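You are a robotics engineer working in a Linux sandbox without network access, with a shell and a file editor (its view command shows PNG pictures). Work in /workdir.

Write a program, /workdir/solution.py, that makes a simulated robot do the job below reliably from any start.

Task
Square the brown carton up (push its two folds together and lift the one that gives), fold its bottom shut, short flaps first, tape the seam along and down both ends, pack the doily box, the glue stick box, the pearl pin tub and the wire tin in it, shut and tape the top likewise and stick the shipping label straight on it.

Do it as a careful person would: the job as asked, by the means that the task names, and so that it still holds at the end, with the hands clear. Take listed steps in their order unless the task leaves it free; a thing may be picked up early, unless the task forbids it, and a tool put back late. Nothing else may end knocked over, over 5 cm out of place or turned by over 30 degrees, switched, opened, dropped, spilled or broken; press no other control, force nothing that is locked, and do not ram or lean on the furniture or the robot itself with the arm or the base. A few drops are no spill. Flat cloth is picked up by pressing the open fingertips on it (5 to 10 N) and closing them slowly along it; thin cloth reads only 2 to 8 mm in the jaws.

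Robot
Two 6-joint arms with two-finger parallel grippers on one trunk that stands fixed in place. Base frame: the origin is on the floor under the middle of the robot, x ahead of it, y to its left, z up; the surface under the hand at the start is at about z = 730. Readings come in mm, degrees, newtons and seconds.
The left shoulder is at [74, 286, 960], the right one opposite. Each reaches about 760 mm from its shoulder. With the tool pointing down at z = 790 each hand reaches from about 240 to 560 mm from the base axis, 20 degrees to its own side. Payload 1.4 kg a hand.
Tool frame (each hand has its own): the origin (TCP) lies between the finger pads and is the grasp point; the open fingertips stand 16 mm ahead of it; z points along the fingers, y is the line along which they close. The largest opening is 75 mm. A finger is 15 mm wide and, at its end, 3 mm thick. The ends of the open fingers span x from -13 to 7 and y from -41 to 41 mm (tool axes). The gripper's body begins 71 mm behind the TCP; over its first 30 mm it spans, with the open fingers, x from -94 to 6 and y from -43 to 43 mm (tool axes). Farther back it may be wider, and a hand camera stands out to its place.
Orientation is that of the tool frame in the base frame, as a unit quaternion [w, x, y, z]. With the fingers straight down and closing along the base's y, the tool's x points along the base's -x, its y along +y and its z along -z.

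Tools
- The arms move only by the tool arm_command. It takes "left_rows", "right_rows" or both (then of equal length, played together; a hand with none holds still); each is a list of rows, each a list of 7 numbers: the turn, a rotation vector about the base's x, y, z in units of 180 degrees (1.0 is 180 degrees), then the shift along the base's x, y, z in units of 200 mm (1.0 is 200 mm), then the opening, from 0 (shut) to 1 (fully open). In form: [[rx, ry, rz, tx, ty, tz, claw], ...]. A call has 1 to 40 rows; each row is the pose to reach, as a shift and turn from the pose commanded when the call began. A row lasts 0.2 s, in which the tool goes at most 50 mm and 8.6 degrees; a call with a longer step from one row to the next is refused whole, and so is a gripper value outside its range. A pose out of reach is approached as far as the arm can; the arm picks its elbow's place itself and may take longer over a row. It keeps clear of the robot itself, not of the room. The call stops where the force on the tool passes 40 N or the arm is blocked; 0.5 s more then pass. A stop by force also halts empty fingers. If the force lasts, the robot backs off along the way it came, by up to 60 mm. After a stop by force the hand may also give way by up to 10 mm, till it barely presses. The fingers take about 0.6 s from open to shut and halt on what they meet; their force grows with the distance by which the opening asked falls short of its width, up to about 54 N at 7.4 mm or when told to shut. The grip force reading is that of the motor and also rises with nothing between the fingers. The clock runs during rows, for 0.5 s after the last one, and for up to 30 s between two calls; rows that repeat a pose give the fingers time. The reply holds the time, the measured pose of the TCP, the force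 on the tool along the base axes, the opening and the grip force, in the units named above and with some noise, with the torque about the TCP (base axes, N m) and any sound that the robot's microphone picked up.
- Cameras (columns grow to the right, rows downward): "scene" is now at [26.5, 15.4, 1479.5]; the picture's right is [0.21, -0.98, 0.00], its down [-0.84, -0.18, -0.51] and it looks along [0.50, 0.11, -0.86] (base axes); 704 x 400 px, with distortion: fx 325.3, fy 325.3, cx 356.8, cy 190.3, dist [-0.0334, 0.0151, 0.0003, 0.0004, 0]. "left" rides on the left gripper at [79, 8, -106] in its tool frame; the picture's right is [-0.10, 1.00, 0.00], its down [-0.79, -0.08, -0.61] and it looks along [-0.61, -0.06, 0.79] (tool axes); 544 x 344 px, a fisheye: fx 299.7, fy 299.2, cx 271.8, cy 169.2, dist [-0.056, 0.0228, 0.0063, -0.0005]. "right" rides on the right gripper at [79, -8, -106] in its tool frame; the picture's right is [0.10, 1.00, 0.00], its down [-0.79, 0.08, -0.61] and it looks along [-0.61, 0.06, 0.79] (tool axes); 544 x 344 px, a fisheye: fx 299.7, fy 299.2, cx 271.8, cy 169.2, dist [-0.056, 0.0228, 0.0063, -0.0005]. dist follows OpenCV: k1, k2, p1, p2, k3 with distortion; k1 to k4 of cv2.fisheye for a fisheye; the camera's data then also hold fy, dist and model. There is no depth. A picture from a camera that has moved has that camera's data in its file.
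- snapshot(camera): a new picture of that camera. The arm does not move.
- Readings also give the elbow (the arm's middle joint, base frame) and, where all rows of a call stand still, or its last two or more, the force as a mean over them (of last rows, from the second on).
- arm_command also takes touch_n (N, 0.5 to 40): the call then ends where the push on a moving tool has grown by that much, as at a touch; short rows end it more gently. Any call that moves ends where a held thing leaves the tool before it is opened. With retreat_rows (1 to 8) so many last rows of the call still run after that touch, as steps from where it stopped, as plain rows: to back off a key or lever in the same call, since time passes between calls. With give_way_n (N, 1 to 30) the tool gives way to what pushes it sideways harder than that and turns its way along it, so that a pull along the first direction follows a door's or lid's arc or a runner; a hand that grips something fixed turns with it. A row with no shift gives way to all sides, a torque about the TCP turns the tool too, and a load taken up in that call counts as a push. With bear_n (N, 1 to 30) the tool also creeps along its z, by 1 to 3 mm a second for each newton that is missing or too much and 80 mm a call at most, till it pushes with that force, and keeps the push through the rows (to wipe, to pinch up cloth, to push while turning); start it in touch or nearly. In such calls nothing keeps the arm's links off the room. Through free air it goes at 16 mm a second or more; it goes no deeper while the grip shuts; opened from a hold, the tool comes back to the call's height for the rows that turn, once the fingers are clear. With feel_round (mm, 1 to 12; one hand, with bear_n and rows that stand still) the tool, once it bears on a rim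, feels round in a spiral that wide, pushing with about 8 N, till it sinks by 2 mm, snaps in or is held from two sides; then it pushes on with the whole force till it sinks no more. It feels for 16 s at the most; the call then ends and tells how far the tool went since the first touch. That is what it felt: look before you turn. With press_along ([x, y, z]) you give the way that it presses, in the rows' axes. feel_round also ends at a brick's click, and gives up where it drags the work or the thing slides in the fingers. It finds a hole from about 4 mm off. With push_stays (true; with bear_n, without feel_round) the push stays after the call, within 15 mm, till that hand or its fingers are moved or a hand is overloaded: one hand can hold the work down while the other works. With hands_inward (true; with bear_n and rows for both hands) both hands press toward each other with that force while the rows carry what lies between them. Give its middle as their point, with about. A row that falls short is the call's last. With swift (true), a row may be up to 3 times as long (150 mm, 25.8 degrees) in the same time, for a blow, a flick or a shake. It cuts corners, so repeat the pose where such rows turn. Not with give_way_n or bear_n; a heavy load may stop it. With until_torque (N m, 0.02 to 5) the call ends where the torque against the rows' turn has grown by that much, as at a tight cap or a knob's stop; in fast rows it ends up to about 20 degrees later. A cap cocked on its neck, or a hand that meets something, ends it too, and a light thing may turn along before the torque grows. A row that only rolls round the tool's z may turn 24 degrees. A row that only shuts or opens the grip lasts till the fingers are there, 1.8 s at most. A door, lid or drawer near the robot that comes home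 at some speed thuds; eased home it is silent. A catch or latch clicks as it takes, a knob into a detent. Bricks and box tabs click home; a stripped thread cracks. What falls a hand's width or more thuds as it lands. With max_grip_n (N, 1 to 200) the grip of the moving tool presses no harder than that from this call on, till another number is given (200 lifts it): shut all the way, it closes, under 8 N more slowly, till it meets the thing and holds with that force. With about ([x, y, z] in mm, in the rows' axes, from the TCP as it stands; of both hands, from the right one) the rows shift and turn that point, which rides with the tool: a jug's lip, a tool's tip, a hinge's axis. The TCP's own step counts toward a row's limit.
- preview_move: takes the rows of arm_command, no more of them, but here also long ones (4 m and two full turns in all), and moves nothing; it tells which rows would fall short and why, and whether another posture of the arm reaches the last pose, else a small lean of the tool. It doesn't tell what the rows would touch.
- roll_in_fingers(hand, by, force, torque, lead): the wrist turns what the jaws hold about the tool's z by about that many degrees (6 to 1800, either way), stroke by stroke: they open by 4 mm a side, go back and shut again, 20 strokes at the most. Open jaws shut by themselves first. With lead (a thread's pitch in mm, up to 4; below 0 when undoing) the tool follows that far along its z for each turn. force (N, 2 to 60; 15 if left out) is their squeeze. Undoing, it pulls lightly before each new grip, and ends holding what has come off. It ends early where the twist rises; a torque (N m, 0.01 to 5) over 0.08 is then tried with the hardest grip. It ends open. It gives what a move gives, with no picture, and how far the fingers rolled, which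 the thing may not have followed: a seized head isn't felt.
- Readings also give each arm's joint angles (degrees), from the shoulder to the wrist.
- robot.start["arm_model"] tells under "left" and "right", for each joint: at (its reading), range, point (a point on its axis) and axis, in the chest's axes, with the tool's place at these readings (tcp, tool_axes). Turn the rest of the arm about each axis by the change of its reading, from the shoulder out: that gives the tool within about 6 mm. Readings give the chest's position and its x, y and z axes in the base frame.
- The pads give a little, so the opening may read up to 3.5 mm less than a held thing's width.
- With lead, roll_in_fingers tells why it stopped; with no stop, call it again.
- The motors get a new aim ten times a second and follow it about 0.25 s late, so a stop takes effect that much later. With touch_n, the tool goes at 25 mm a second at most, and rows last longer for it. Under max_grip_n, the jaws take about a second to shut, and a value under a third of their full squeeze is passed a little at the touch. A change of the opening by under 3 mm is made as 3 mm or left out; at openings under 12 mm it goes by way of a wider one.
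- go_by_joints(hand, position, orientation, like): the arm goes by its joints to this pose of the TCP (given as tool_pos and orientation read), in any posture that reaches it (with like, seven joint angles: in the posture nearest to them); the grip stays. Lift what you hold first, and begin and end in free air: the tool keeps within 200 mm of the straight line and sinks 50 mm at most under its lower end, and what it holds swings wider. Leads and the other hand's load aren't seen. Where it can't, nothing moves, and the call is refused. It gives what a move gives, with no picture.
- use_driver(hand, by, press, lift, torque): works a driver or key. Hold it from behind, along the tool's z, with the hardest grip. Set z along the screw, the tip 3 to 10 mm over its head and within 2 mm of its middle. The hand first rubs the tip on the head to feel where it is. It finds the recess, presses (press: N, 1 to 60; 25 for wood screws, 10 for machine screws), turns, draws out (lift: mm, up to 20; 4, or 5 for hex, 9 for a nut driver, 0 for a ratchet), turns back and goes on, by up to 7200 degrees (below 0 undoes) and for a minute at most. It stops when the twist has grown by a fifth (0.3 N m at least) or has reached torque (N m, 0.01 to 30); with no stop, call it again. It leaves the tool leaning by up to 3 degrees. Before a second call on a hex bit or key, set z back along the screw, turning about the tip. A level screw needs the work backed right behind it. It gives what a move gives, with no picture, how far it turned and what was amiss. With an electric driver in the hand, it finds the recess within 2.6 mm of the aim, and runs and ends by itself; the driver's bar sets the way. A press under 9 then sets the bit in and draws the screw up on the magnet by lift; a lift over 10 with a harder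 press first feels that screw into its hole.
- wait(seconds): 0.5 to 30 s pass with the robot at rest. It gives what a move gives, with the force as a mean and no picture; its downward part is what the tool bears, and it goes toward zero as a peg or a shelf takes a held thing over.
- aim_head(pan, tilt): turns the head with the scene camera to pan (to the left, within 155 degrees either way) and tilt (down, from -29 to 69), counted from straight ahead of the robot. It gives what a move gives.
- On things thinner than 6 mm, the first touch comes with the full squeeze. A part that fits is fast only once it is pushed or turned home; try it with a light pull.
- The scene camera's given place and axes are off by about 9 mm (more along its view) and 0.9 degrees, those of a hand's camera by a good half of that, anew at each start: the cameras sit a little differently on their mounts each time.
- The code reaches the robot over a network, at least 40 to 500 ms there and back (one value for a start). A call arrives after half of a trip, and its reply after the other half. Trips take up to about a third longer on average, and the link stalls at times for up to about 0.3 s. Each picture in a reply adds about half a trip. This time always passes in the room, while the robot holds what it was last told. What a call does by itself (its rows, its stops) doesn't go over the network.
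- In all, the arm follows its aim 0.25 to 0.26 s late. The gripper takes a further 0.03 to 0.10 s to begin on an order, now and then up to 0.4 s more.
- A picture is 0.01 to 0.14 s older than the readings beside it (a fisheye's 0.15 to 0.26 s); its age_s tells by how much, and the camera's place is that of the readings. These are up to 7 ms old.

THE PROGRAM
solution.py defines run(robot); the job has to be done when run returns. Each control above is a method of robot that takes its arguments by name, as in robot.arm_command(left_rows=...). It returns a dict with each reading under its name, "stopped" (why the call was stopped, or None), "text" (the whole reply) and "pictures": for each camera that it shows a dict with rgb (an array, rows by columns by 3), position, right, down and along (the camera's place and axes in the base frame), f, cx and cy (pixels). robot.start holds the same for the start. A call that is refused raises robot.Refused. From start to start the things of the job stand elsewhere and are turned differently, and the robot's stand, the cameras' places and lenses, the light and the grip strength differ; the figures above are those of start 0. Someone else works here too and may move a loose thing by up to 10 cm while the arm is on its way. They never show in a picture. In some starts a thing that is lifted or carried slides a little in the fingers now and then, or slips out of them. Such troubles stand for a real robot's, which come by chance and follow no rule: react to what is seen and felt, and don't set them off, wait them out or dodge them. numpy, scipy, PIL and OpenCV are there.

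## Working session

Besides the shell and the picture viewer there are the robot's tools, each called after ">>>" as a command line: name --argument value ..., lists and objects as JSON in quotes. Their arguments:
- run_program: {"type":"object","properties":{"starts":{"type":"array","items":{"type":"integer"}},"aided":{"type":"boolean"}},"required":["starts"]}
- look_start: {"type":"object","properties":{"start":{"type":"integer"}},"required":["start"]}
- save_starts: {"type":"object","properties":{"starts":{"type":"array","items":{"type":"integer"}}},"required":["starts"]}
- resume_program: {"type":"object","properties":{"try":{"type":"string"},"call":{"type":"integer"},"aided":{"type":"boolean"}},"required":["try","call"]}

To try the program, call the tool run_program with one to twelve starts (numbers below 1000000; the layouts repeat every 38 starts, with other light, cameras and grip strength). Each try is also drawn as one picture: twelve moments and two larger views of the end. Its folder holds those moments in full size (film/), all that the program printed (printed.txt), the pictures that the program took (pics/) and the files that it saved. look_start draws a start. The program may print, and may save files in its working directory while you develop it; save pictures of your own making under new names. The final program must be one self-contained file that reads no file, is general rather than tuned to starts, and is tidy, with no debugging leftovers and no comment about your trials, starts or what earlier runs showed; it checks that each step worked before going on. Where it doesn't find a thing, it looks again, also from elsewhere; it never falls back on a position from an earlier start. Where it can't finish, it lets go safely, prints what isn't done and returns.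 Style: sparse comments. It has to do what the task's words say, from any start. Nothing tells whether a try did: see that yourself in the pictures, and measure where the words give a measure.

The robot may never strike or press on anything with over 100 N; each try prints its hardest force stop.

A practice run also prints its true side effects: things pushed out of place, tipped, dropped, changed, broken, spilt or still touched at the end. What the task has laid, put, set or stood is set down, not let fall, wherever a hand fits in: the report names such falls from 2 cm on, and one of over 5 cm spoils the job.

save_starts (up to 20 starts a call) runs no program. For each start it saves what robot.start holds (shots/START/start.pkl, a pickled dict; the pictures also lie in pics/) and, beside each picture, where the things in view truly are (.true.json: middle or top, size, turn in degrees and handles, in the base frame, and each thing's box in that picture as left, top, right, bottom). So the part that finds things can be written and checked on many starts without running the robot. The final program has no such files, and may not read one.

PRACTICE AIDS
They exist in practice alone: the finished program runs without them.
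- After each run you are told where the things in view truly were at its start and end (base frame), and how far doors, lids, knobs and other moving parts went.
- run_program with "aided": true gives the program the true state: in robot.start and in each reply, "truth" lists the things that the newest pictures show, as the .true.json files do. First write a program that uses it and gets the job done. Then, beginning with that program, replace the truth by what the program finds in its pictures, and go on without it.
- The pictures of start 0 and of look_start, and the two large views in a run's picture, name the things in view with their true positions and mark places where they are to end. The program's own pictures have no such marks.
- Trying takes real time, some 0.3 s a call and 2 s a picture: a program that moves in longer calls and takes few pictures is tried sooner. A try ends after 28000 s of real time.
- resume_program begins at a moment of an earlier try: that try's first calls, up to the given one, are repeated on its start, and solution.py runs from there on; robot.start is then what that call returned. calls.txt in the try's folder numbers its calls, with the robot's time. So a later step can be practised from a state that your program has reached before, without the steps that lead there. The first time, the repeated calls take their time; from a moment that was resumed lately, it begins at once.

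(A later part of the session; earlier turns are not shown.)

View /workdir/tmp/m0.png

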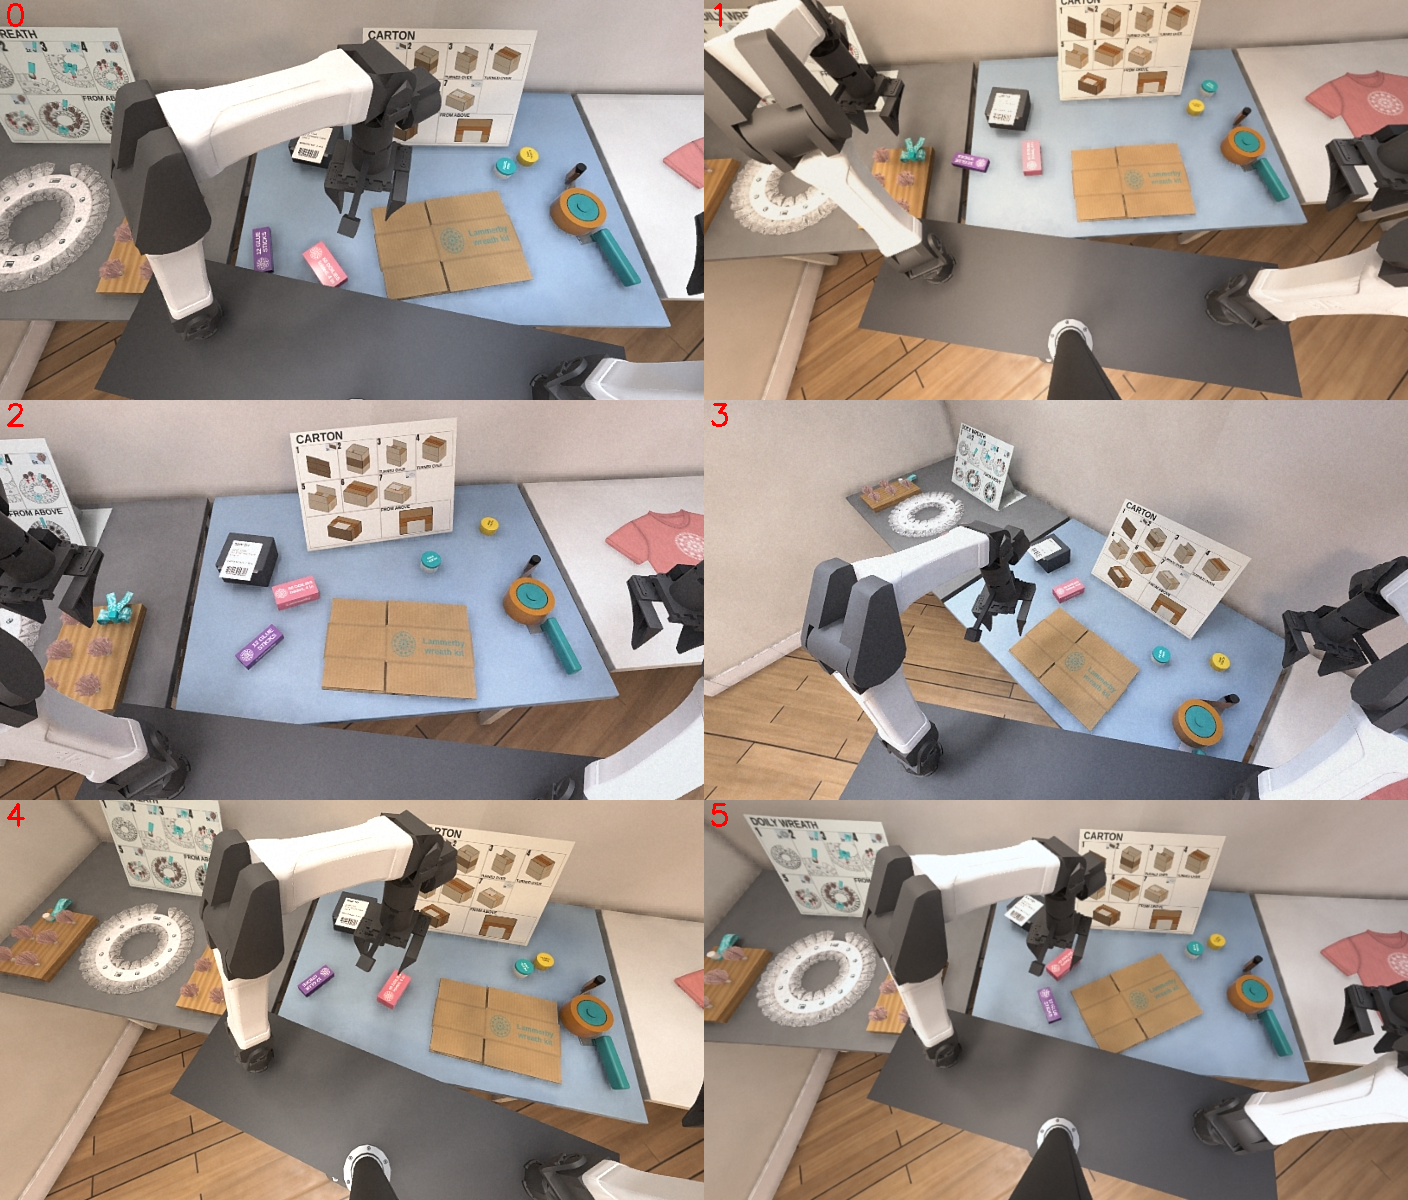

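```bash
cd /workdir; python3 -c "
import json, pickle
names=['brown carton','doily box','glue stick box','pearl pin tub','wire tin','shipping label','teal tape gun','brown carton inside']
T={}
for i in range(38):
    d={}
    for c in ('scene','left','right'):
        for t in json.load(open(f'shots/{i}/pics/000_{c}.true.json'))['things']:
            d.setdefault(t['name'],t)
    T[i]=d
for n in names:
    print(n)
    for i in range(38):
        t=T[i].get(n)
        if t: print('  ',i,t.get('centre',t.get('top')),t['size'],t['yaw'],t.get('handles',''),t.get('foot_top_z',''))
print(set(k for d in T.values() for k in d))
"
```

```text
brown carton
   0 [324.0, -78.0, 732.0] [200.0, 91.0, 4.0] -70.0  [730.0, 733.0]
   1 [374.0, -62.0, 732.0] [200.0, 91.0, 4.0] -79.0  [730.0, 733.0]
   2 [386.0, 0.0, 732.0] [200.0, 91.0, 4.0] -88.0  [730.0, 733.0]
   4 [386.0, -143.0, 732.0] [200.0, 91.0, 4.0] -83.0  [730.0, 733.0]
   5 [319.0, -80.0, 732.0] [200.0, 91.0, 4.0] -51.0  [730.0, 733.0]
   6 [428.0, -118.0, 732.0] [200.0, 91.0, 4.0] -79.0  [730.0, 733.0]
   7 [306.0, -113.0, 732.0] [200.0, 91.0, 4.0] -93.0  [730.0, 733.0]
   8 [356.0, -30.0, 732.0] [200.0, 91.0, 4.0] -43.0  [730.0, 733.0]
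   9 [330.0, -93.0, 732.0] [200.0, 91.0, 4.0] -61.0  [730.0, 733.0]
   10 [352.0, -16.0, 732.0] [200.0, 91.0, 4.0] -63.0  [730.0, 733.0]
   11 [304.0, 9.0, 732.0] [200.0, 91.0, 4.0] -79.0  [730.0, 733.0]
   12 [352.0, -94.0, 732.0] [200.0, 91.0, 4.0] -71.0  [730.0, 733.0]
   13 [412.0, -67.0, 732.0] [200.0, 91.0, 4.0] -62.0  [730.0, 733.0]
   14 [391.0, 30.0, 732.0] [200.0, 91.0, 4.0] -103.0  [730.0, 733.0]
   15 [344.0, -55.0, 732.0] [200.0, 91.0, 4.0] -79.0  [730.0, 733.0]
   16 [391.0, -15.0, 732.0] [200.0, 91.0, 4.0] -64.0  [730.0, 733.0]
   17 [326.0, -56.0, 732.0] [200.0, 91.0, 4.0] -95.0  [730.0, 733.0]
   18 [345.0, -151.0, 732.0] [200.0, 91.0, 4.0] -86.0  [730.0, 733.0]
   19 [333.0, -49.0, 732.0] [200.0, 91.0, 4.0] -96.0  [730.0, 733.0]
   20 [318.0, -67.0, 732.0] [200.0, 91.0, 4.0] -84.0  [730.0, 733.0]
   21 [339.0, -26.0, 732.0] [200.0, 91.0, 4.0] -79.0  [730.0, 733.0]
   22 [304.0, -62.0, 732.0] [200.0, 91.0, 4.0] -79.0  [730.0, 733.0]
   23 [404.0, -105.0, 732.0] [200.0, 91.0, 4.0] -61.0  [730.0, 733.0]
   24 [342.0, -72.0, 732.0] [200.0, 91.0, 4.0] -60.0  [730.0, 733.0]
   25 [410.0, -97.0, 732.0] [200.0, 91.0, 4.0] -79.0  [730.0, 733.0]
   26 [389.0, 5.0, 732.0] [200.0, 91.0, 4.0] -64.0  [730.0, 733.0]
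   27 [370.0, -140.0, 732.0] [200.0, 91.0, 4.0] -46.0  [730.0, 733.0]
   28 [342.0, -32.0, 732.0] [200.0, 91.0, 4.0] -81.0  [730.0, 733.0]
   29 [281.0, 27.0, 732.0] [200.0, 91.0, 4.0] -70.0  [730.0, 733.0]
   30 [395.0, -155.0, 732.0] [200.0, 91.0, 4.0] -84.0  [730.0, 733.0]
   31 [317.0, 5.0, 732.0] [200.0, 91.0, 4.0] -68.0  [730.0, 733.0]
   32 [306.0, 61.0, 732.0] [200.0, 91.0, 4.0] -82.0  [730.0, 733.0]
   33 [312.0, -11.0, 732.0] [200.0, 91.0, 4.0] -103.0  [730.0, 733.0]
   34 [304.0, -42.0, 732.0] [200.0, 91.0, 4.0] -91.0  [730.0, 733.0]
   35 [431.0, -73.0, 732.0] [200.0, 91.0, 4.0] -81.0  [730.0, 733.0]
   36 [304.0, 9.0, 732.0] [200.0, 91.0, 4.0] -79.0  [730.0, 733.0]
   37 [374.0, -62.0, 732.0] [200.0, 91.0, 4.0] -79.0  [730.0, 733.0]
doily box
   0 [226.0, 128.0, 746.0] [105.0, 54.0, 32.0] -132.0  [730.0, 762.0]
   1 [421.0, 171.0, 746.0] [105.0, 54.0, 32.0] 13.0  [730.0, 762.0]
   2 [496.0, 194.0, 746.0] [105.0, 54.0, 32.0] -64.0  [730.0, 762.0]
   3 [642.0, 86.0, 746.0] [105.0, 54.0, 32.0] -51.0  [730.0, 762.0]
   4 [390.0, 85.0, 746.0] [105.0, 54.0, 32.0] -10.0  [730.0, 762.0]
   5 [430.0, 112.0, 746.0] [105.0, 54.0, 32.0] -31.0  [730.0, 762.0]
   6 [341.0, 159.0, 746.0] [105.0, 54.0, 32.0] 22.0  [730.0, 762.0]
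   7 [319.0, 128.0, 746.0] [105.0, 54.0, 32.0] 50.0  [730.0, 762.0]
   8 [326.0, 211.0, 746.0] [105.0, 54.0, 32.0] 2.0  [730.0, 762.0]
   9 [431.0, 116.0, 746.0] [105.0, 54.0, 32.0] -151.0  [730.0, 762.0]
   10 [326.0, 185.0, 746.0] [105.0, 54.0, 32.0] 142.0  [730.0, 762.0]
   11 [423.0, 225.0, 746.0] [105.0, 54.0, 32.0] -44.0  [730.0, 762.0]
   12 [457.0, 192.0, 746.0] [105.0, 54.0, 32.0] 98.0  [730.0, 762.0]
   13 [299.0, 249.0, 746.0] [105.0, 54.0, 32.0] -45.0  [730.0, 762.0]
   14 [601.0, 160.0, 746.0] [105.0, 54.0, 32.0] 122.0  [730.0, 762.0]
   15 [384.0, 159.0, 746.0] [105.0, 54.0, 32.0] -24.0  [730.0, 762.0]
   16 [280.0, 210.0, 746.0] [105.0, 54.0, 32.0] -43.0  [730.0, 762.0]
   17 [404.0, 209.0, 746.0] [105.0, 54.0, 32.0] 165.0  [730.0, 762.0]
   18 [376.0, 83.0, 746.0] [105.0, 54.0, 32.0] 55.0  [730.0, 762.0]
   19 [438.0, 147.0, 746.0] [105.0, 54.0, 32.0] 127.0  [730.0, 762.0]
   20 [411.0, 161.0, 746.0] [105.0, 54.0, 32.0] 153.0  [730.0, 762.0]
   21 [356.0, 159.0, 746.0] [105.0, 54.0, 32.0] -53.0  [730.0, 762.0]
   22 [412.0, 103.0, 746.0] [105.0, 54.0, 32.0] -50.0  [730.0, 762.0]
   23 [442.0, 174.0, 746.0] [105.0, 54.0, 32.0] 41.0  [730.0, 762.0]
   24 [477.0, 101.0, 746.0] [105.0, 54.0, 32.0] -173.0  [730.0, 762.0]
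   25 [505.0, 123.0, 746.0] [105.0, 54.0, 32.0] 43.0  [730.0, 762.0]
   26 [395.0, 240.0, 746.0] [105.0, 54.0, 32.0] -17.0  [730.0, 762.0]
   27 [255.0, 150.0, 746.0] [105.0, 54.0, 32.0] 28.0  [730.0, 762.0]
   28 [269.0, 211.0, 746.0] [105.0, 54.0, 32.0] 115.0  [730.0, 762.0]
   29 [400.0, 227.0, 746.0] [105.0, 54.0, 32.0] 68.0  [730.0, 762.0]
   30 [451.0, 204.0, 746.0] [105.0, 54.0, 32.0] 25.0  [730.0, 762.0]
   31 [319.0, 233.0, 746.0] [105.0, 54.0, 32.0] -16.0  [730.0, 762.0]
   32 [437.0, 261.0, 746.0] [105.0, 54.0, 32.0] 166.0  [730.0, 762.0]
   33 [418.0, 181.0, 746.0] [105.0, 54.0, 32.0] -30.0  [730.0, 762.0]
   34 [317.0, 188.0, 746.0] [105.0, 54.0, 32.0] 38.0  [730.0, 762.0]
   35 [439.0, 168.0, 746.0] [105.0, 54.0, 32.0] -38.0  [730.0, 762.0]
   36 [443.0, 191.0, 746.0] [105.0, 54.0, 32.0] 102.0  [730.0, 762.0]
   37 [461.0, 132.0, 746.0] [105.0, 54.0, 32.0] -40.0  [730.0, 762.0]
glue stick box
   0 [236.0, 282.0, 741.0] [108.0, 40.0, 22.0] 23.0  [730.0, 752.0]
   1 [384.0, 356.0, 741.0] [108.0, 40.0, 22.0] 84.0  [730.0, 752.0]
   2 [346.0, 247.0, 741.0] [108.0, 40.0, 22.0] -36.0  [730.0, 752.0]
   3 [723.0, 376.0, 741.0] [108.0, 40.0, 22.0] -149.0  [730.0, 752.0]
   4 [331.0, 309.0, 741.0] [108.0, 40.0, 22.0] 155.0  [730.0, 752.0]
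   5 [284.0, 119.0, 741.0] [108.0, 40.0, 22.0] -145.0  [730.0, 752.0]
   6 [407.0, 292.0, 741.0] [108.0, 40.0, 22.0] -25.0  [730.0, 752.0]
   7 [334.0, 320.0, 741.0] [108.0, 40.0, 22.0] 7.0  [730.0, 752.0]
   8 [340.0, 405.0, 741.0] [108.0, 40.0, 22.0] -35.0  [730.0, 752.0]
   9 [339.0, 202.0, 741.0] [108.0, 40.0, 22.0] 131.0  [730.0, 752.0]
   10 [262.0, 298.0, 741.0] [108.0, 40.0, 22.0] -101.0  [730.0, 752.0]
   11 [331.0, 340.0, 741.0] [108.0, 40.0, 22.0] 8.0  [730.0, 752.0]
   12 [370.0, 343.0, 741.0] [108.0, 40.0, 22.0] -96.0  [730.0, 752.0]
   13 [485.0, 130.0, 741.0] [108.0, 40.0, 22.0] -23.0  [730.0, 752.0]
   14 [646.0, 314.0, 741.0] [108.0, 40.0, 22.0] 145.0  [730.0, 752.0]
   15 [213.0, 169.0, 741.0] [108.0, 40.0, 22.0] -135.0  [730.0, 752.0]
   16 [380.0, 414.0, 741.0] [108.0, 40.0, 22.0] -90.0  [730.0, 752.0]
   17 [352.0, 323.0, 741.0] [108.0, 40.0, 22.0] 35.0  [730.0, 752.0]
   18 [221.0, 193.0, 741.0] [108.0, 40.0, 22.0] 18.0  [730.0, 752.0]
   19 [331.0, 259.0, 741.0] [108.0, 40.0, 22.0] 36.0  [730.0, 752.0]
   20 [276.0, 283.0, 741.0] [108.0, 40.0, 22.0] 136.0  [730.0, 752.0]
   21 [365.0, 272.0, 741.0] [108.0, 40.0, 22.0] -28.0  [730.0, 752.0]
   22 [332.0, 221.0, 741.0] [108.0, 40.0, 22.0] 30.0  [730.0, 752.0]
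   23 [270.0, 258.0, 741.0] [108.0, 40.0, 22.0] 13.0  [730.0, 752.0]
   24 [312.0, 208.0, 741.0] [108.0, 40.0, 22.0] 116.0  [730.0, 752.0]
   25 [398.0, 264.0, 741.0] [108.0, 40.0, 22.0] -5.0  [730.0, 752.0]
   26 [474.0, 403.0, 741.0] [108.0, 40.0, 22.0] -164.0  [730.0, 752.0]
   27 [290.0, 306.0, 741.0] [108.0, 40.0, 22.0] -171.0  [730.0, 752.0]
   28 [493.0, 204.0, 741.0] [108.0, 40.0, 22.0] -40.0  [730.0, 752.0]
   29 [227.0, 381.0, 741.0] [108.0, 40.0, 22.0] 26.0  [730.0, 752.0]
   30 [444.0, 51.0, 741.0] [108.0, 40.0, 22.0] 54.0  [730.0, 752.0]
   31 [342.0, 420.0, 741.0] [108.0, 40.0, 22.0] -10.0  [730.0, 752.0]
   32 [296.0, 402.0, 741.0] [108.0, 40.0, 22.0] -3.0  [730.0, 752.0]
   33 [312.0, 272.0, 741.0] [108.0, 40.0, 22.0] 128.0  [730.0, 752.0]
   34 [257.0, 385.0, 741.0] [108.0, 40.0, 22.0] 52.0  [730.0, 752.0]
   35 [353.0, 294.0, 741.0] [108.0, 40.0, 22.0] 138.0  [730.0, 752.0]
   36 [357.0, 405.0, 741.0] [108.0, 40.0, 22.0] -164.0  [730.0, 752.0]
   37 [486.0, 372.0, 741.0] [108.0, 40.0, 22.0] 38.0  [730.0, 752.0]
pearl pin tub
   0 [581.0, -277.0, 747.0] [52.0, 52.0, 35.0] -10.0  [730.0, 765.0]
   1 [769.0, -385.0, 747.0] [52.0, 52.0, 35.0] 51.0  [730.0, 765.0]
   2 [630.0, -142.0, 747.0] [52.0, 52.0, 35.0] 127.0  [730.0, 765.0]
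   3 [433.0, -229.0, 747.0] [52.0, 52.0, 35.0] -12.0  [730.0, 765.0]
   4 [602.0, -252.0, 747.0] [52.0, 52.0, 35.0] 42.0  [730.0, 765.0]
   5 [593.0, -295.0, 747.0] [52.0, 52.0, 35.0] -167.0  [730.0, 765.0]
   6 [703.0, -320.0, 747.0] [52.0, 52.0, 35.0] -118.0  [730.0, 765.0]
   7 [527.0, -245.0, 747.0] [52.0, 52.0, 35.0] -25.0  [730.0, 765.0]
   8 [587.0, -252.0, 747.0] [52.0, 52.0, 35.0] -64.0  [730.0, 765.0]
   9 [576.0, -238.0, 747.0] [52.0, 52.0, 35.0] -53.0  [730.0, 765.0]
   10 [581.0, -236.0, 747.0] [52.0, 52.0, 35.0] 35.0  [730.0, 765.0]
   11 [543.0, -206.0, 747.0] [52.0, 52.0, 35.0] 149.0  [730.0, 765.0]
   12 [611.0, -205.0, 747.0] [52.0, 52.0, 35.0] -66.0  [730.0, 765.0]
   13 [684.0, -189.0, 747.0] [52.0, 52.0, 35.0] -91.0  [730.0, 765.0]
   14 [481.0, -271.0, 747.0] [52.0, 52.0, 35.0] -106.0  [730.0, 765.0]
   15 [554.0, -174.0, 747.0] [52.0, 52.0, 35.0] -58.0  [730.0, 765.0]
   16 [664.0, -210.0, 747.0] [52.0, 52.0, 35.0] 4.0  [730.0, 765.0]
   17 [585.0, -191.0, 747.0] [52.0, 52.0, 35.0] -76.0  [730.0, 765.0]
   18 [570.0, -269.0, 747.0] [52.0, 52.0, 35.0] -36.0  [730.0, 765.0]
   19 [561.0, -150.0, 747.0] [52.0, 52.0, 35.0] -84.0  [730.0, 765.0]
   20 [564.0, -211.0, 747.0] [52.0, 52.0, 35.0] -116.0  [730.0, 765.0]
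   21 [614.0, -276.0, 747.0] [52.0, 52.0, 35.0] -138.0  [730.0, 765.0]
   22 [600.0, -338.0, 747.0] [52.0, 52.0, 35.0] -80.0  [730.0, 765.0]
   23 [640.0, -212.0, 747.0] [52.0, 52.0, 35.0] -69.0  [730.0, 765.0]
   24 [567.0, -272.0, 747.0] [52.0, 52.0, 35.0] -71.0  [730.0, 765.0]
   25 [648.0, -321.0, 747.0] [52.0, 52.0, 35.0] -146.0  [730.0, 765.0]
   26 [652.0, -204.0, 747.0] [52.0, 52.0, 35.0] 102.0  [730.0, 765.0]
   27 [640.0, -212.0, 747.0] [52.0, 52.0, 35.0] -69.0  [730.0, 765.0]
   28 [698.0, -347.0, 747.0] [52.0, 52.0, 35.0] -142.0  [730.0, 765.0]
   29 [546.0, -166.0, 747.0] [52.0, 52.0, 35.0] -32.0  [730.0, 765.0]
   30 [577.0, -211.0, 747.0] [52.0, 52.0, 35.0] 112.0  [730.0, 765.0]
   31 [580.0, -155.0, 747.0] [52.0, 52.0, 35.0] -61.0  [730.0, 765.0]
   32 [534.0, -91.0, 747.0] [52.0, 52.0, 35.0] -68.0  [730.0, 765.0]
   33 [550.0, -273.0, 747.0] [52.0, 52.0, 35.0] 76.0  [730.0, 765.0]
   34 [527.0, -98.0, 747.0] [52.0, 52.0, 35.0] -37.0  [730.0, 765.0]
   35 [680.0, -191.0, 747.0] [52.0, 52.0, 35.0] -45.0  [730.0, 765.0]
   36 [540.0, -205.0, 747.0] [52.0, 52.0, 35.0] -62.0  [730.0, 765.0]
   37 [612.0, -283.0, 747.0] [52.0, 52.0, 35.0] -78.0  [730.0, 765.0]
wire tin
   0 [639.0, -344.0, 743.0] [51.0, 51.0, 26.0] -171.0  [730.0, 756.0]
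   1 [683.0, -338.0, 743.0] [51.0, 51.0, 26.0] -94.0  [730.0, 756.0]
   2 [788.0, -315.0, 743.0] [51.0, 51.0, 26.0] 159.0  [730.0, 756.0]
   3 [445.0, -408.0, 743.0] [51.0, 51.0, 26.0] 155.0  [730.0, 756.0]
   4 [658.0, -312.0, 743.0] [51.0, 51.0, 26.0] -84.0  [730.0, 756.0]
   5 [653.0, -371.0, 743.0] [51.0, 51.0, 26.0] -29.0  [730.0, 756.0]
   6 [748.0, -397.0, 743.0] [51.0, 51.0, 26.0] -61.0  [730.0, 756.0]
   7 [618.0, -343.0, 743.0] [51.0, 51.0, 26.0] -36.0  [730.0, 756.0]
   8 [712.0, -293.0, 743.0] [51.0, 51.0, 26.0] 35.0  [730.0, 756.0]
   9 [581.0, -337.0, 743.0] [51.0, 51.0, 26.0] -138.0  [730.0, 756.0]
   10 [682.0, -313.0, 743.0] [51.0, 51.0, 26.0] -10.0  [730.0, 756.0]
   11 [677.0, -305.0, 743.0] [51.0, 51.0, 26.0] -165.0  [730.0, 756.0]
   12 [634.0, -303.0, 743.0] [51.0, 51.0, 26.0] -72.0  [730.0, 756.0]
   13 [700.0, -291.0, 743.0] [51.0, 51.0, 26.0] -65.0  [730.0, 756.0]
   14 [466.0, -406.0, 743.0] [51.0, 51.0, 26.0] 82.0  [730.0, 756.0]
   15 [647.0, -262.0, 743.0] [51.0, 51.0, 26.0] 137.0  [730.0, 756.0]
   16 [773.0, -369.0, 743.0] [51.0, 51.0, 26.0] 49.0  [730.0, 756.0]
   17 [650.0, -298.0, 743.0] [51.0, 51.0, 26.0] -76.0  [730.0, 756.0]
   18 [655.0, -322.0, 743.0] [51.0, 51.0, 26.0] -121.0  [730.0, 756.0]
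   19 [648.0, -288.0, 743.0] [51.0, 51.0, 26.0] -111.0  [730.0, 756.0]
   20 [662.0, -318.0, 743.0] [51.0, 51.0, 26.0] 89.0  [730.0, 756.0]
   21 [708.0, -323.0, 743.0] [51.0, 51.0, 26.0] -36.0  [730.0, 756.0]
   22 [537.0, -290.0, 743.0] [51.0, 51.0, 26.0] 132.0  [730.0, 756.0]
   23 [676.0, -320.0, 743.0] [51.0, 51.0, 26.0] 153.0  [730.0, 756.0]
   24 [630.0, -340.0, 743.0] [51.0, 51.0, 26.0] -62.0  [730.0, 756.0]
   25 [765.0, -383.0, 743.0] [51.0, 51.0, 26.0] 48.0  [730.0, 756.0]
   26 [779.0, -335.0, 743.0] [51.0, 51.0, 26.0] 157.0  [730.0, 756.0]
   27 [660.0, -338.0, 743.0] [51.0, 51.0, 26.0] -41.0  [730.0, 756.0]
   28 [560.0, -187.0, 743.0] [51.0, 51.0, 26.0] 27.0  [730.0, 756.0]
   29 [660.0, -282.0, 743.0] [51.0, 51.0, 26.0] -63.0  [730.0, 756.0]
   30 [680.0, -352.0, 743.0] [51.0, 51.0, 26.0] -2.0  [730.0, 756.0]
   31 [561.0, -241.0, 743.0] [51.0, 51.0, 26.0] 132.0  [730.0, 756.0]
   32 [616.0, -209.0, 743.0] [51.0, 51.0, 26.0] -31.0  [730.0, 756.0]
   33 [639.0, -374.0, 743.0] [51.0, 51.0, 26.0] 36.0  [730.0, 756.0]
   34 [637.0, -257.0, 743.0] [51.0, 51.0, 26.0] 45.0  [730.0, 756.0]
   35 [763.0, -317.0, 743.0] [51.0, 51.0, 26.0] 114.0  [730.0, 756.0]
   36 [612.0, -267.0, 743.0] [51.0, 51.0, 26.0] -94.0  [730.0, 756.0]
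   37 [753.0, -391.0, 743.0] [51.0, 51.0, 26.0] -34.0  [730.0, 756.0]
shipping label
   0 [521.0, 232.0, 805.0] [76.0, 114.0, 0.0] -92.0  [804.0, 806.0]
   1 [549.0, 273.0, 805.0] [76.0, 114.0, 0.0] -90.0  [804.0, 806.0]
   2 [539.0, 330.0, 805.0] [76.0, 114.0, 0.0] -91.0  [804.0, 806.0]
   3 [781.0, 204.0, 805.0] [76.0, 114.0, 0.0] -135.0  [804.0, 806.0]
   4 [562.0, 288.0, 805.0] [76.0, 114.0, 0.0] -84.0  [804.0, 806.0]
   5 [567.0, 284.0, 805.0] [76.0, 114.0, 0.0] -113.0  [804.0, 806.0]
   6 [580.0, 295.0, 805.0] [76.0, 114.0, 0.0] -113.0  [804.0, 806.0]
   7 [496.0, 265.0, 805.0] [76.0, 114.0, 0.0] -85.0  [804.0, 806.0]
   8 [474.0, 318.0, 805.0] [76.0, 114.0, 0.0] -86.0  [804.0, 806.0]
   9 [546.0, 307.0, 805.0] [76.0, 114.0, 0.0] -126.0  [804.0, 806.0]
   10 [494.0, 233.0, 805.0] [76.0, 114.0, 0.0] -94.0  [804.0, 806.0]
   11 [479.0, 343.0, 805.0] [76.0, 114.0, 0.0] -90.0  [804.0, 806.0]
   12 [537.0, 329.0, 805.0] [76.0, 114.0, 0.0] -108.0  [804.0, 806.0]
   13 [604.0, 332.0, 805.0] [76.0, 114.0, 0.0] -95.0  [804.0, 806.0]
   14 [776.0, 184.0, 805.0] [76.0, 114.0, 0.0] -132.0  [804.0, 806.0]
   15 [553.0, 342.0, 805.0] [76.0, 114.0, 0.0] -74.0  [804.0, 806.0]
   16 [484.0, 299.0, 805.0] [76.0, 114.0, 0.0] -97.0  [804.0, 806.0]
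   17 [537.0, 341.0, 805.0] [76.0, 114.0, 0.0] -106.0  [804.0, 806.0]
   18 [506.0, 264.0, 805.0] [76.0, 114.0, 0.0] -94.0  [804.0, 806.0]
   19 [457.0, 318.0, 805.0] [76.0, 114.0, 0.0] -87.0  [804.0, 806.0]
   20 [543.0, 318.0, 805.0] [76.0, 114.0, 0.0] -90.0  [804.0, 806.0]
   21 [514.0, 308.0, 805.0] [76.0, 114.0, 0.0] -90.0  [804.0, 806.0]
   22 [479.0, 273.0, 805.0] [76.0, 114.0, 0.0] -90.0  [804.0, 806.0]
   23 [546.0, 273.0, 805.0] [76.0, 114.0, 0.0] -73.0  [804.0, 806.0]
   24 [488.0, 291.0, 805.0] [76.0, 114.0, 0.0] -117.0  [804.0, 806.0]
   25 [585.0, 237.0, 805.0] [76.0, 114.0, 0.0] -90.0  [804.0, 806.0]
   26 [593.0, 317.0, 805.0] [76.0, 114.0, 0.0] -88.0  [804.0, 806.0]
   27 [576.0, 304.0, 805.0] [76.0, 114.0, 0.0] -101.0  [804.0, 806.0]
   28 [562.0, 346.0, 805.0] [76.0, 114.0, 0.0] -103.0  [804.0, 806.0]
   29 [500.0, 349.0, 805.0] [76.0, 114.0, 0.0] -70.0  [804.0, 806.0]
   30 [649.0, 278.0, 805.0] [76.0, 114.0, 0.0] -116.0  [804.0, 806.0]
   31 [493.0, 332.0, 805.0] [76.0, 114.0, 0.0] -81.0  [804.0, 806.0]
   32 [527.0, 411.0, 805.0] [76.0, 114.0, 0.0] -93.0  [804.0, 806.0]
   33 [563.0, 295.0, 805.0] [76.0, 114.0, 0.0] -100.0  [804.0, 806.0]
   34 [512.0, 351.0, 805.0] [76.0, 114.0, 0.0] -84.0  [804.0, 806.0]
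   35 [593.0, 283.0, 805.0] [76.0, 114.0, 0.0] -83.0  [804.0, 806.0]
   36 [479.0, 343.0, 805.0] [76.0, 114.0, 0.0] -90.0  [804.0, 806.0]
   37 [549.0, 273.0, 805.0] [76.0, 114.0, 0.0] -90.0  [804.0, 806.0]
teal tape gun
   0 [451.0, -472.0, 759.0] [307.0, 125.0, 58.0] 24.0 [[373.0, -526.0, 759.0]] [730.0, 788.0]
   1 [507.0, -485.0, 759.0] [307.0, 125.0, 58.0] 21.0 [[425.0, -535.0, 759.0]] [730.0, 788.0]
   2 [497.0, -400.0, 759.0] [307.0, 125.0, 58.0] 16.0 [[412.0, -442.0, 759.0]] [730.0, 788.0]
   3 [215.0, -301.0, 759.0] [307.0, 125.0, 58.0] -24.0 [[123.0, -279.0, 759.0]] [730.0, 788.0]
   4 [474.0, -450.0, 759.0] [307.0, 125.0, 58.0] 20.0 [[391.0, -498.0, 759.0]] [730.0, 788.0]
   5 [436.0, -485.0, 759.0] [307.0, 125.0, 58.0] 21.0 [[355.0, -535.0, 759.0]] [730.0, 788.0]
   6 [497.0, -482.0, 759.0] [307.0, 125.0, 58.0] 16.0 [[412.0, -525.0, 759.0]] [730.0, 788.0]
   7 [436.0, -485.0, 759.0] [307.0, 125.0, 58.0] 21.0 [[355.0, -535.0, 759.0]] [730.0, 788.0]
   8 [430.0, -409.0, 759.0] [307.0, 125.0, 58.0] 22.0 [[349.0, -460.0, 759.0]] [730.0, 788.0]
   9 [436.0, -485.0, 759.0] [307.0, 125.0, 58.0] 21.0 [[355.0, -535.0, 759.0]] [730.0, 788.0]
   10 [485.0, -448.0, 759.0] [307.0, 125.0, 58.0] 21.0 [[404.0, -498.0, 759.0]] [730.0, 788.0]
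   11 [436.0, -415.0, 759.0] [307.0, 125.0, 58.0] 21.0 [[355.0, -464.0, 759.0]] [730.0, 788.0]
   12 [435.0, -413.0, 759.0] [307.0, 125.0, 58.0] 18.0 [[351.0, -458.0, 759.0]] [730.0, 788.0]
   14 [216.0, -301.0, 759.0] [307.0, 125.0, 58.0] -22.0 [[123.0, -281.0, 759.0]] [730.0, 788.0]
   15 [436.0, -399.0, 759.0] [307.0, 125.0, 58.0] 25.0 [[359.0, -454.0, 759.0]] [730.0, 788.0]
   16 [507.0, -414.0, 759.0] [307.0, 125.0, 58.0] 17.0 [[423.0, -458.0, 759.0]] [730.0, 788.0]
   17 [426.0, -393.0, 759.0] [307.0, 125.0, 58.0] 20.0 [[343.0, -441.0, 759.0]] [730.0, 788.0]
   19 [439.0, -407.0, 759.0] [307.0, 125.0, 58.0] 23.0 [[359.0, -459.0, 759.0]] [730.0, 788.0]
   20 [431.0, -415.0, 759.0] [307.0, 125.0, 58.0] 19.0 [[348.0, -462.0, 759.0]] [730.0, 788.0]
   21 [471.0, -450.0, 759.0] [307.0, 125.0, 58.0] 21.0 [[390.0, -500.0, 759.0]] [730.0, 788.0]
   22 [436.0, -485.0, 759.0] [307.0, 125.0, 58.0] 21.0 [[355.0, -535.0, 759.0]] [730.0, 788.0]
   24 [444.0, -456.0, 759.0] [307.0, 125.0, 58.0] 17.0 [[359.0, -499.0, 759.0]] [730.0, 788.0]
   25 [542.0, -521.0, 759.0] [307.0, 125.0, 58.0] 21.0 [[461.0, -570.0, 759.0]] [730.0, 788.0]
   26 [513.0, -411.0, 759.0] [307.0, 125.0, 58.0] 22.0 [[433.0, -462.0, 759.0]] [730.0, 788.0]
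   27 [471.0, -450.0, 759.0] [307.0, 125.0, 58.0] 21.0 [[390.0, -500.0, 759.0]] [730.0, 788.0]
   28 [449.0, -402.0, 759.0] [307.0, 125.0, 58.0] 19.0 [[367.0, -449.0, 759.0]] [730.0, 788.0]
   29 [406.0, -374.0, 759.0] [307.0, 125.0, 58.0] 28.0 [[331.0, -433.0, 759.0]] [730.0, 788.0]
   31 [436.0, -415.0, 759.0] [307.0, 125.0, 58.0] 21.0 [[355.0, -464.0, 759.0]] [730.0, 788.0]
   32 [440.0, -343.0, 759.0] [307.0, 125.0, 58.0] 15.0 [[354.0, -384.0, 759.0]] [730.0, 788.0]
   33 [436.0, -485.0, 759.0] [307.0, 125.0, 58.0] 21.0 [[355.0, -535.0, 759.0]] [730.0, 788.0]
   34 [411.0, -377.0, 759.0] [307.0, 125.0, 58.0] 25.0 [[334.0, -433.0, 759.0]] [730.0, 788.0]
   35 [538.0, -452.0, 759.0] [307.0, 125.0, 58.0] 23.0 [[458.0, -504.0, 759.0]] [730.0, 788.0]
   36 [436.0, -415.0, 759.0] [307.0, 125.0, 58.0] 21.0 [[355.0, -464.0, 759.0]] [730.0, 788.0]
   37 [507.0, -485.0, 759.0] [307.0, 125.0, 58.0] 21.0 [[425.0, -535.0, 759.0]] [730.0, 788.0]
brown carton inside
   0 [286.0, -91.0, 803.0] [188.0, 128.0] -70.0  
   1 [335.0, -69.0, 803.0] [188.0, 128.0] -79.0  
   2 [347.0, -1.0, 803.0] [188.0, 128.0] -88.0  
   3 [388.0, 114.0, 803.0] [188.0, 128.0] -124.0  
   4 [346.0, -148.0, 803.0] [188.0, 128.0] -83.0  
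   5 [289.0, -105.0, 803.0] [188.0, 128.0] -51.0  
   6 [389.0, -125.0, 803.0] [188.0, 128.0] -79.0  
   7 [267.0, -111.0, 803.0] [188.0, 128.0] -93.0  
   8 [329.0, -58.0, 803.0] [188.0, 128.0] -43.0  
   9 [296.0, -113.0, 803.0] [188.0, 128.0] -61.0  
   10 [317.0, -34.0, 803.0] [188.0, 128.0] -63.0  
   11 [265.0, 1.0, 803.0] [188.0, 128.0] -79.0  
   12 [315.0, -108.0, 803.0] [188.0, 128.0] -71.0  
   13 [377.0, -85.0, 803.0] [188.0, 128.0] -62.0  
   14 [352.0, 39.0, 803.0] [188.0, 128.0] -103.0  
   15 [305.0, -62.0, 803.0] [188.0, 128.0] -79.0  
   16 [355.0, -33.0, 803.0] [188.0, 128.0] -64.0  
   17 [286.0, -53.0, 803.0] [188.0, 128.0] -95.0  
   18 [306.0, -154.0, 803.0] [188.0, 128.0] -86.0  
   19 [294.0, -45.0, 803.0] [188.0, 128.0] -96.0  
   20 [278.0, -72.0, 803.0] [188.0, 128.0] -84.0  
   21 [300.0, -34.0, 803.0] [188.0, 128.0] -79.0  
   22 [265.0, -69.0, 803.0] [188.0, 128.0] -79.0  
   23 [370.0, -124.0, 803.0] [188.0, 128.0] -61.0  
   24 [308.0, -92.0, 803.0] [188.0, 128.0] -60.0  
   25 [371.0, -105.0, 803.0] [188.0, 128.0] -79.0  
   26 [353.0, -13.0, 803.0] [188.0, 128.0] -64.0  
   27 [342.0, -167.0, 803.0] [188.0, 128.0] -46.0  
   28 [303.0, -38.0, 803.0] [188.0, 128.0] -81.0  
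   29 [244.0, 14.0, 803.0] [188.0, 128.0] -70.0  
   30 [356.0, -159.0, 803.0] [188.0, 128.0] -84.0  
   31 [280.0, -10.0, 803.0] [188.0, 128.0] -68.0  
   32 [267.0, 56.0, 803.0] [188.0, 128.0] -82.0  
   33 [274.0, -2.0, 803.0] [188.0, 128.0] -103.0  
   34 [264.0, -41.0, 803.0] [188.0, 128.0] -91.0  
   35 [392.0, -79.0, 803.0] [188.0, 128.0] -81.0  
   36 [265.0, 1.0, 803.0] [188.0, 128.0] -79.0  
   37 [335.0, -69.0, 803.0] [188.0, 128.0] -79.0  
{'pearl pin tub', 'label feeder', 'brown carton right bottom flap', 'brown carton left top flap', 'doily box', 'brown carton back bottom flap', 'brown carton back wall', 'brown carton', 'brown carton left wall', 'brown carton right wall', 'glue stick box', 'brown carton inside', 'shipping label', 'teal tape gun', 'doily ruffle', 'brown carton front top flap', 'pick board', 'ribbon bow', 'brown carton right top flap', 'brown carton front bottom flap', 'brown carton back top flap', 'brown carton left bottom flap', 'wire tin'}
```

>>> look_start --start 2

```text
time: 0.0
left_tool_pos: [250.6, 474.7, 1004.0]
left_orientation: [0.0, -0.003, 1.0, 0.003]
left_ft_force: [0.3, -0.4, -0.1]
left_moment: [-0.04, -0.03, 0.01]
left_opening: 75.0
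left_finger_force: 0.1
left_joint angles: [-36.5, 4.4, 0.0, 94.6, 80.8, 90.4, -36.2]
left_elbow: [92.0, 324.1, 1223.0]
right_tool_pos: [341.1, -508.3, 945.4]
right_orientation: [0.001, 0.001, 1.0, -0.004]
right_ft_force: [0.1, -0.2, 0.0]
right_moment: [-0.01, -0.01, -0.03]
right_opening: 75.0
right_finger_force: 0.0
right_joint angles: [-32.5, 25.3, 0.0, 81.4, 72.9, 90.4, -32.3]
right_elbow: [171.9, -371.1, 1199.2]
chest position: [0.1, -0.1, 960.2]
chest axes: [[1.0, 0.0, 0.0], [0.0, 1.0, 0.0], [0.0, 0.0, 1.0]]
head pan, tilt: [5.5, 56.8]
pictures: runs/003_start2/pics/000_scene.png, runs/003_start2/pics/000_right.png, runs/003_start2/pics/000_left.png
```

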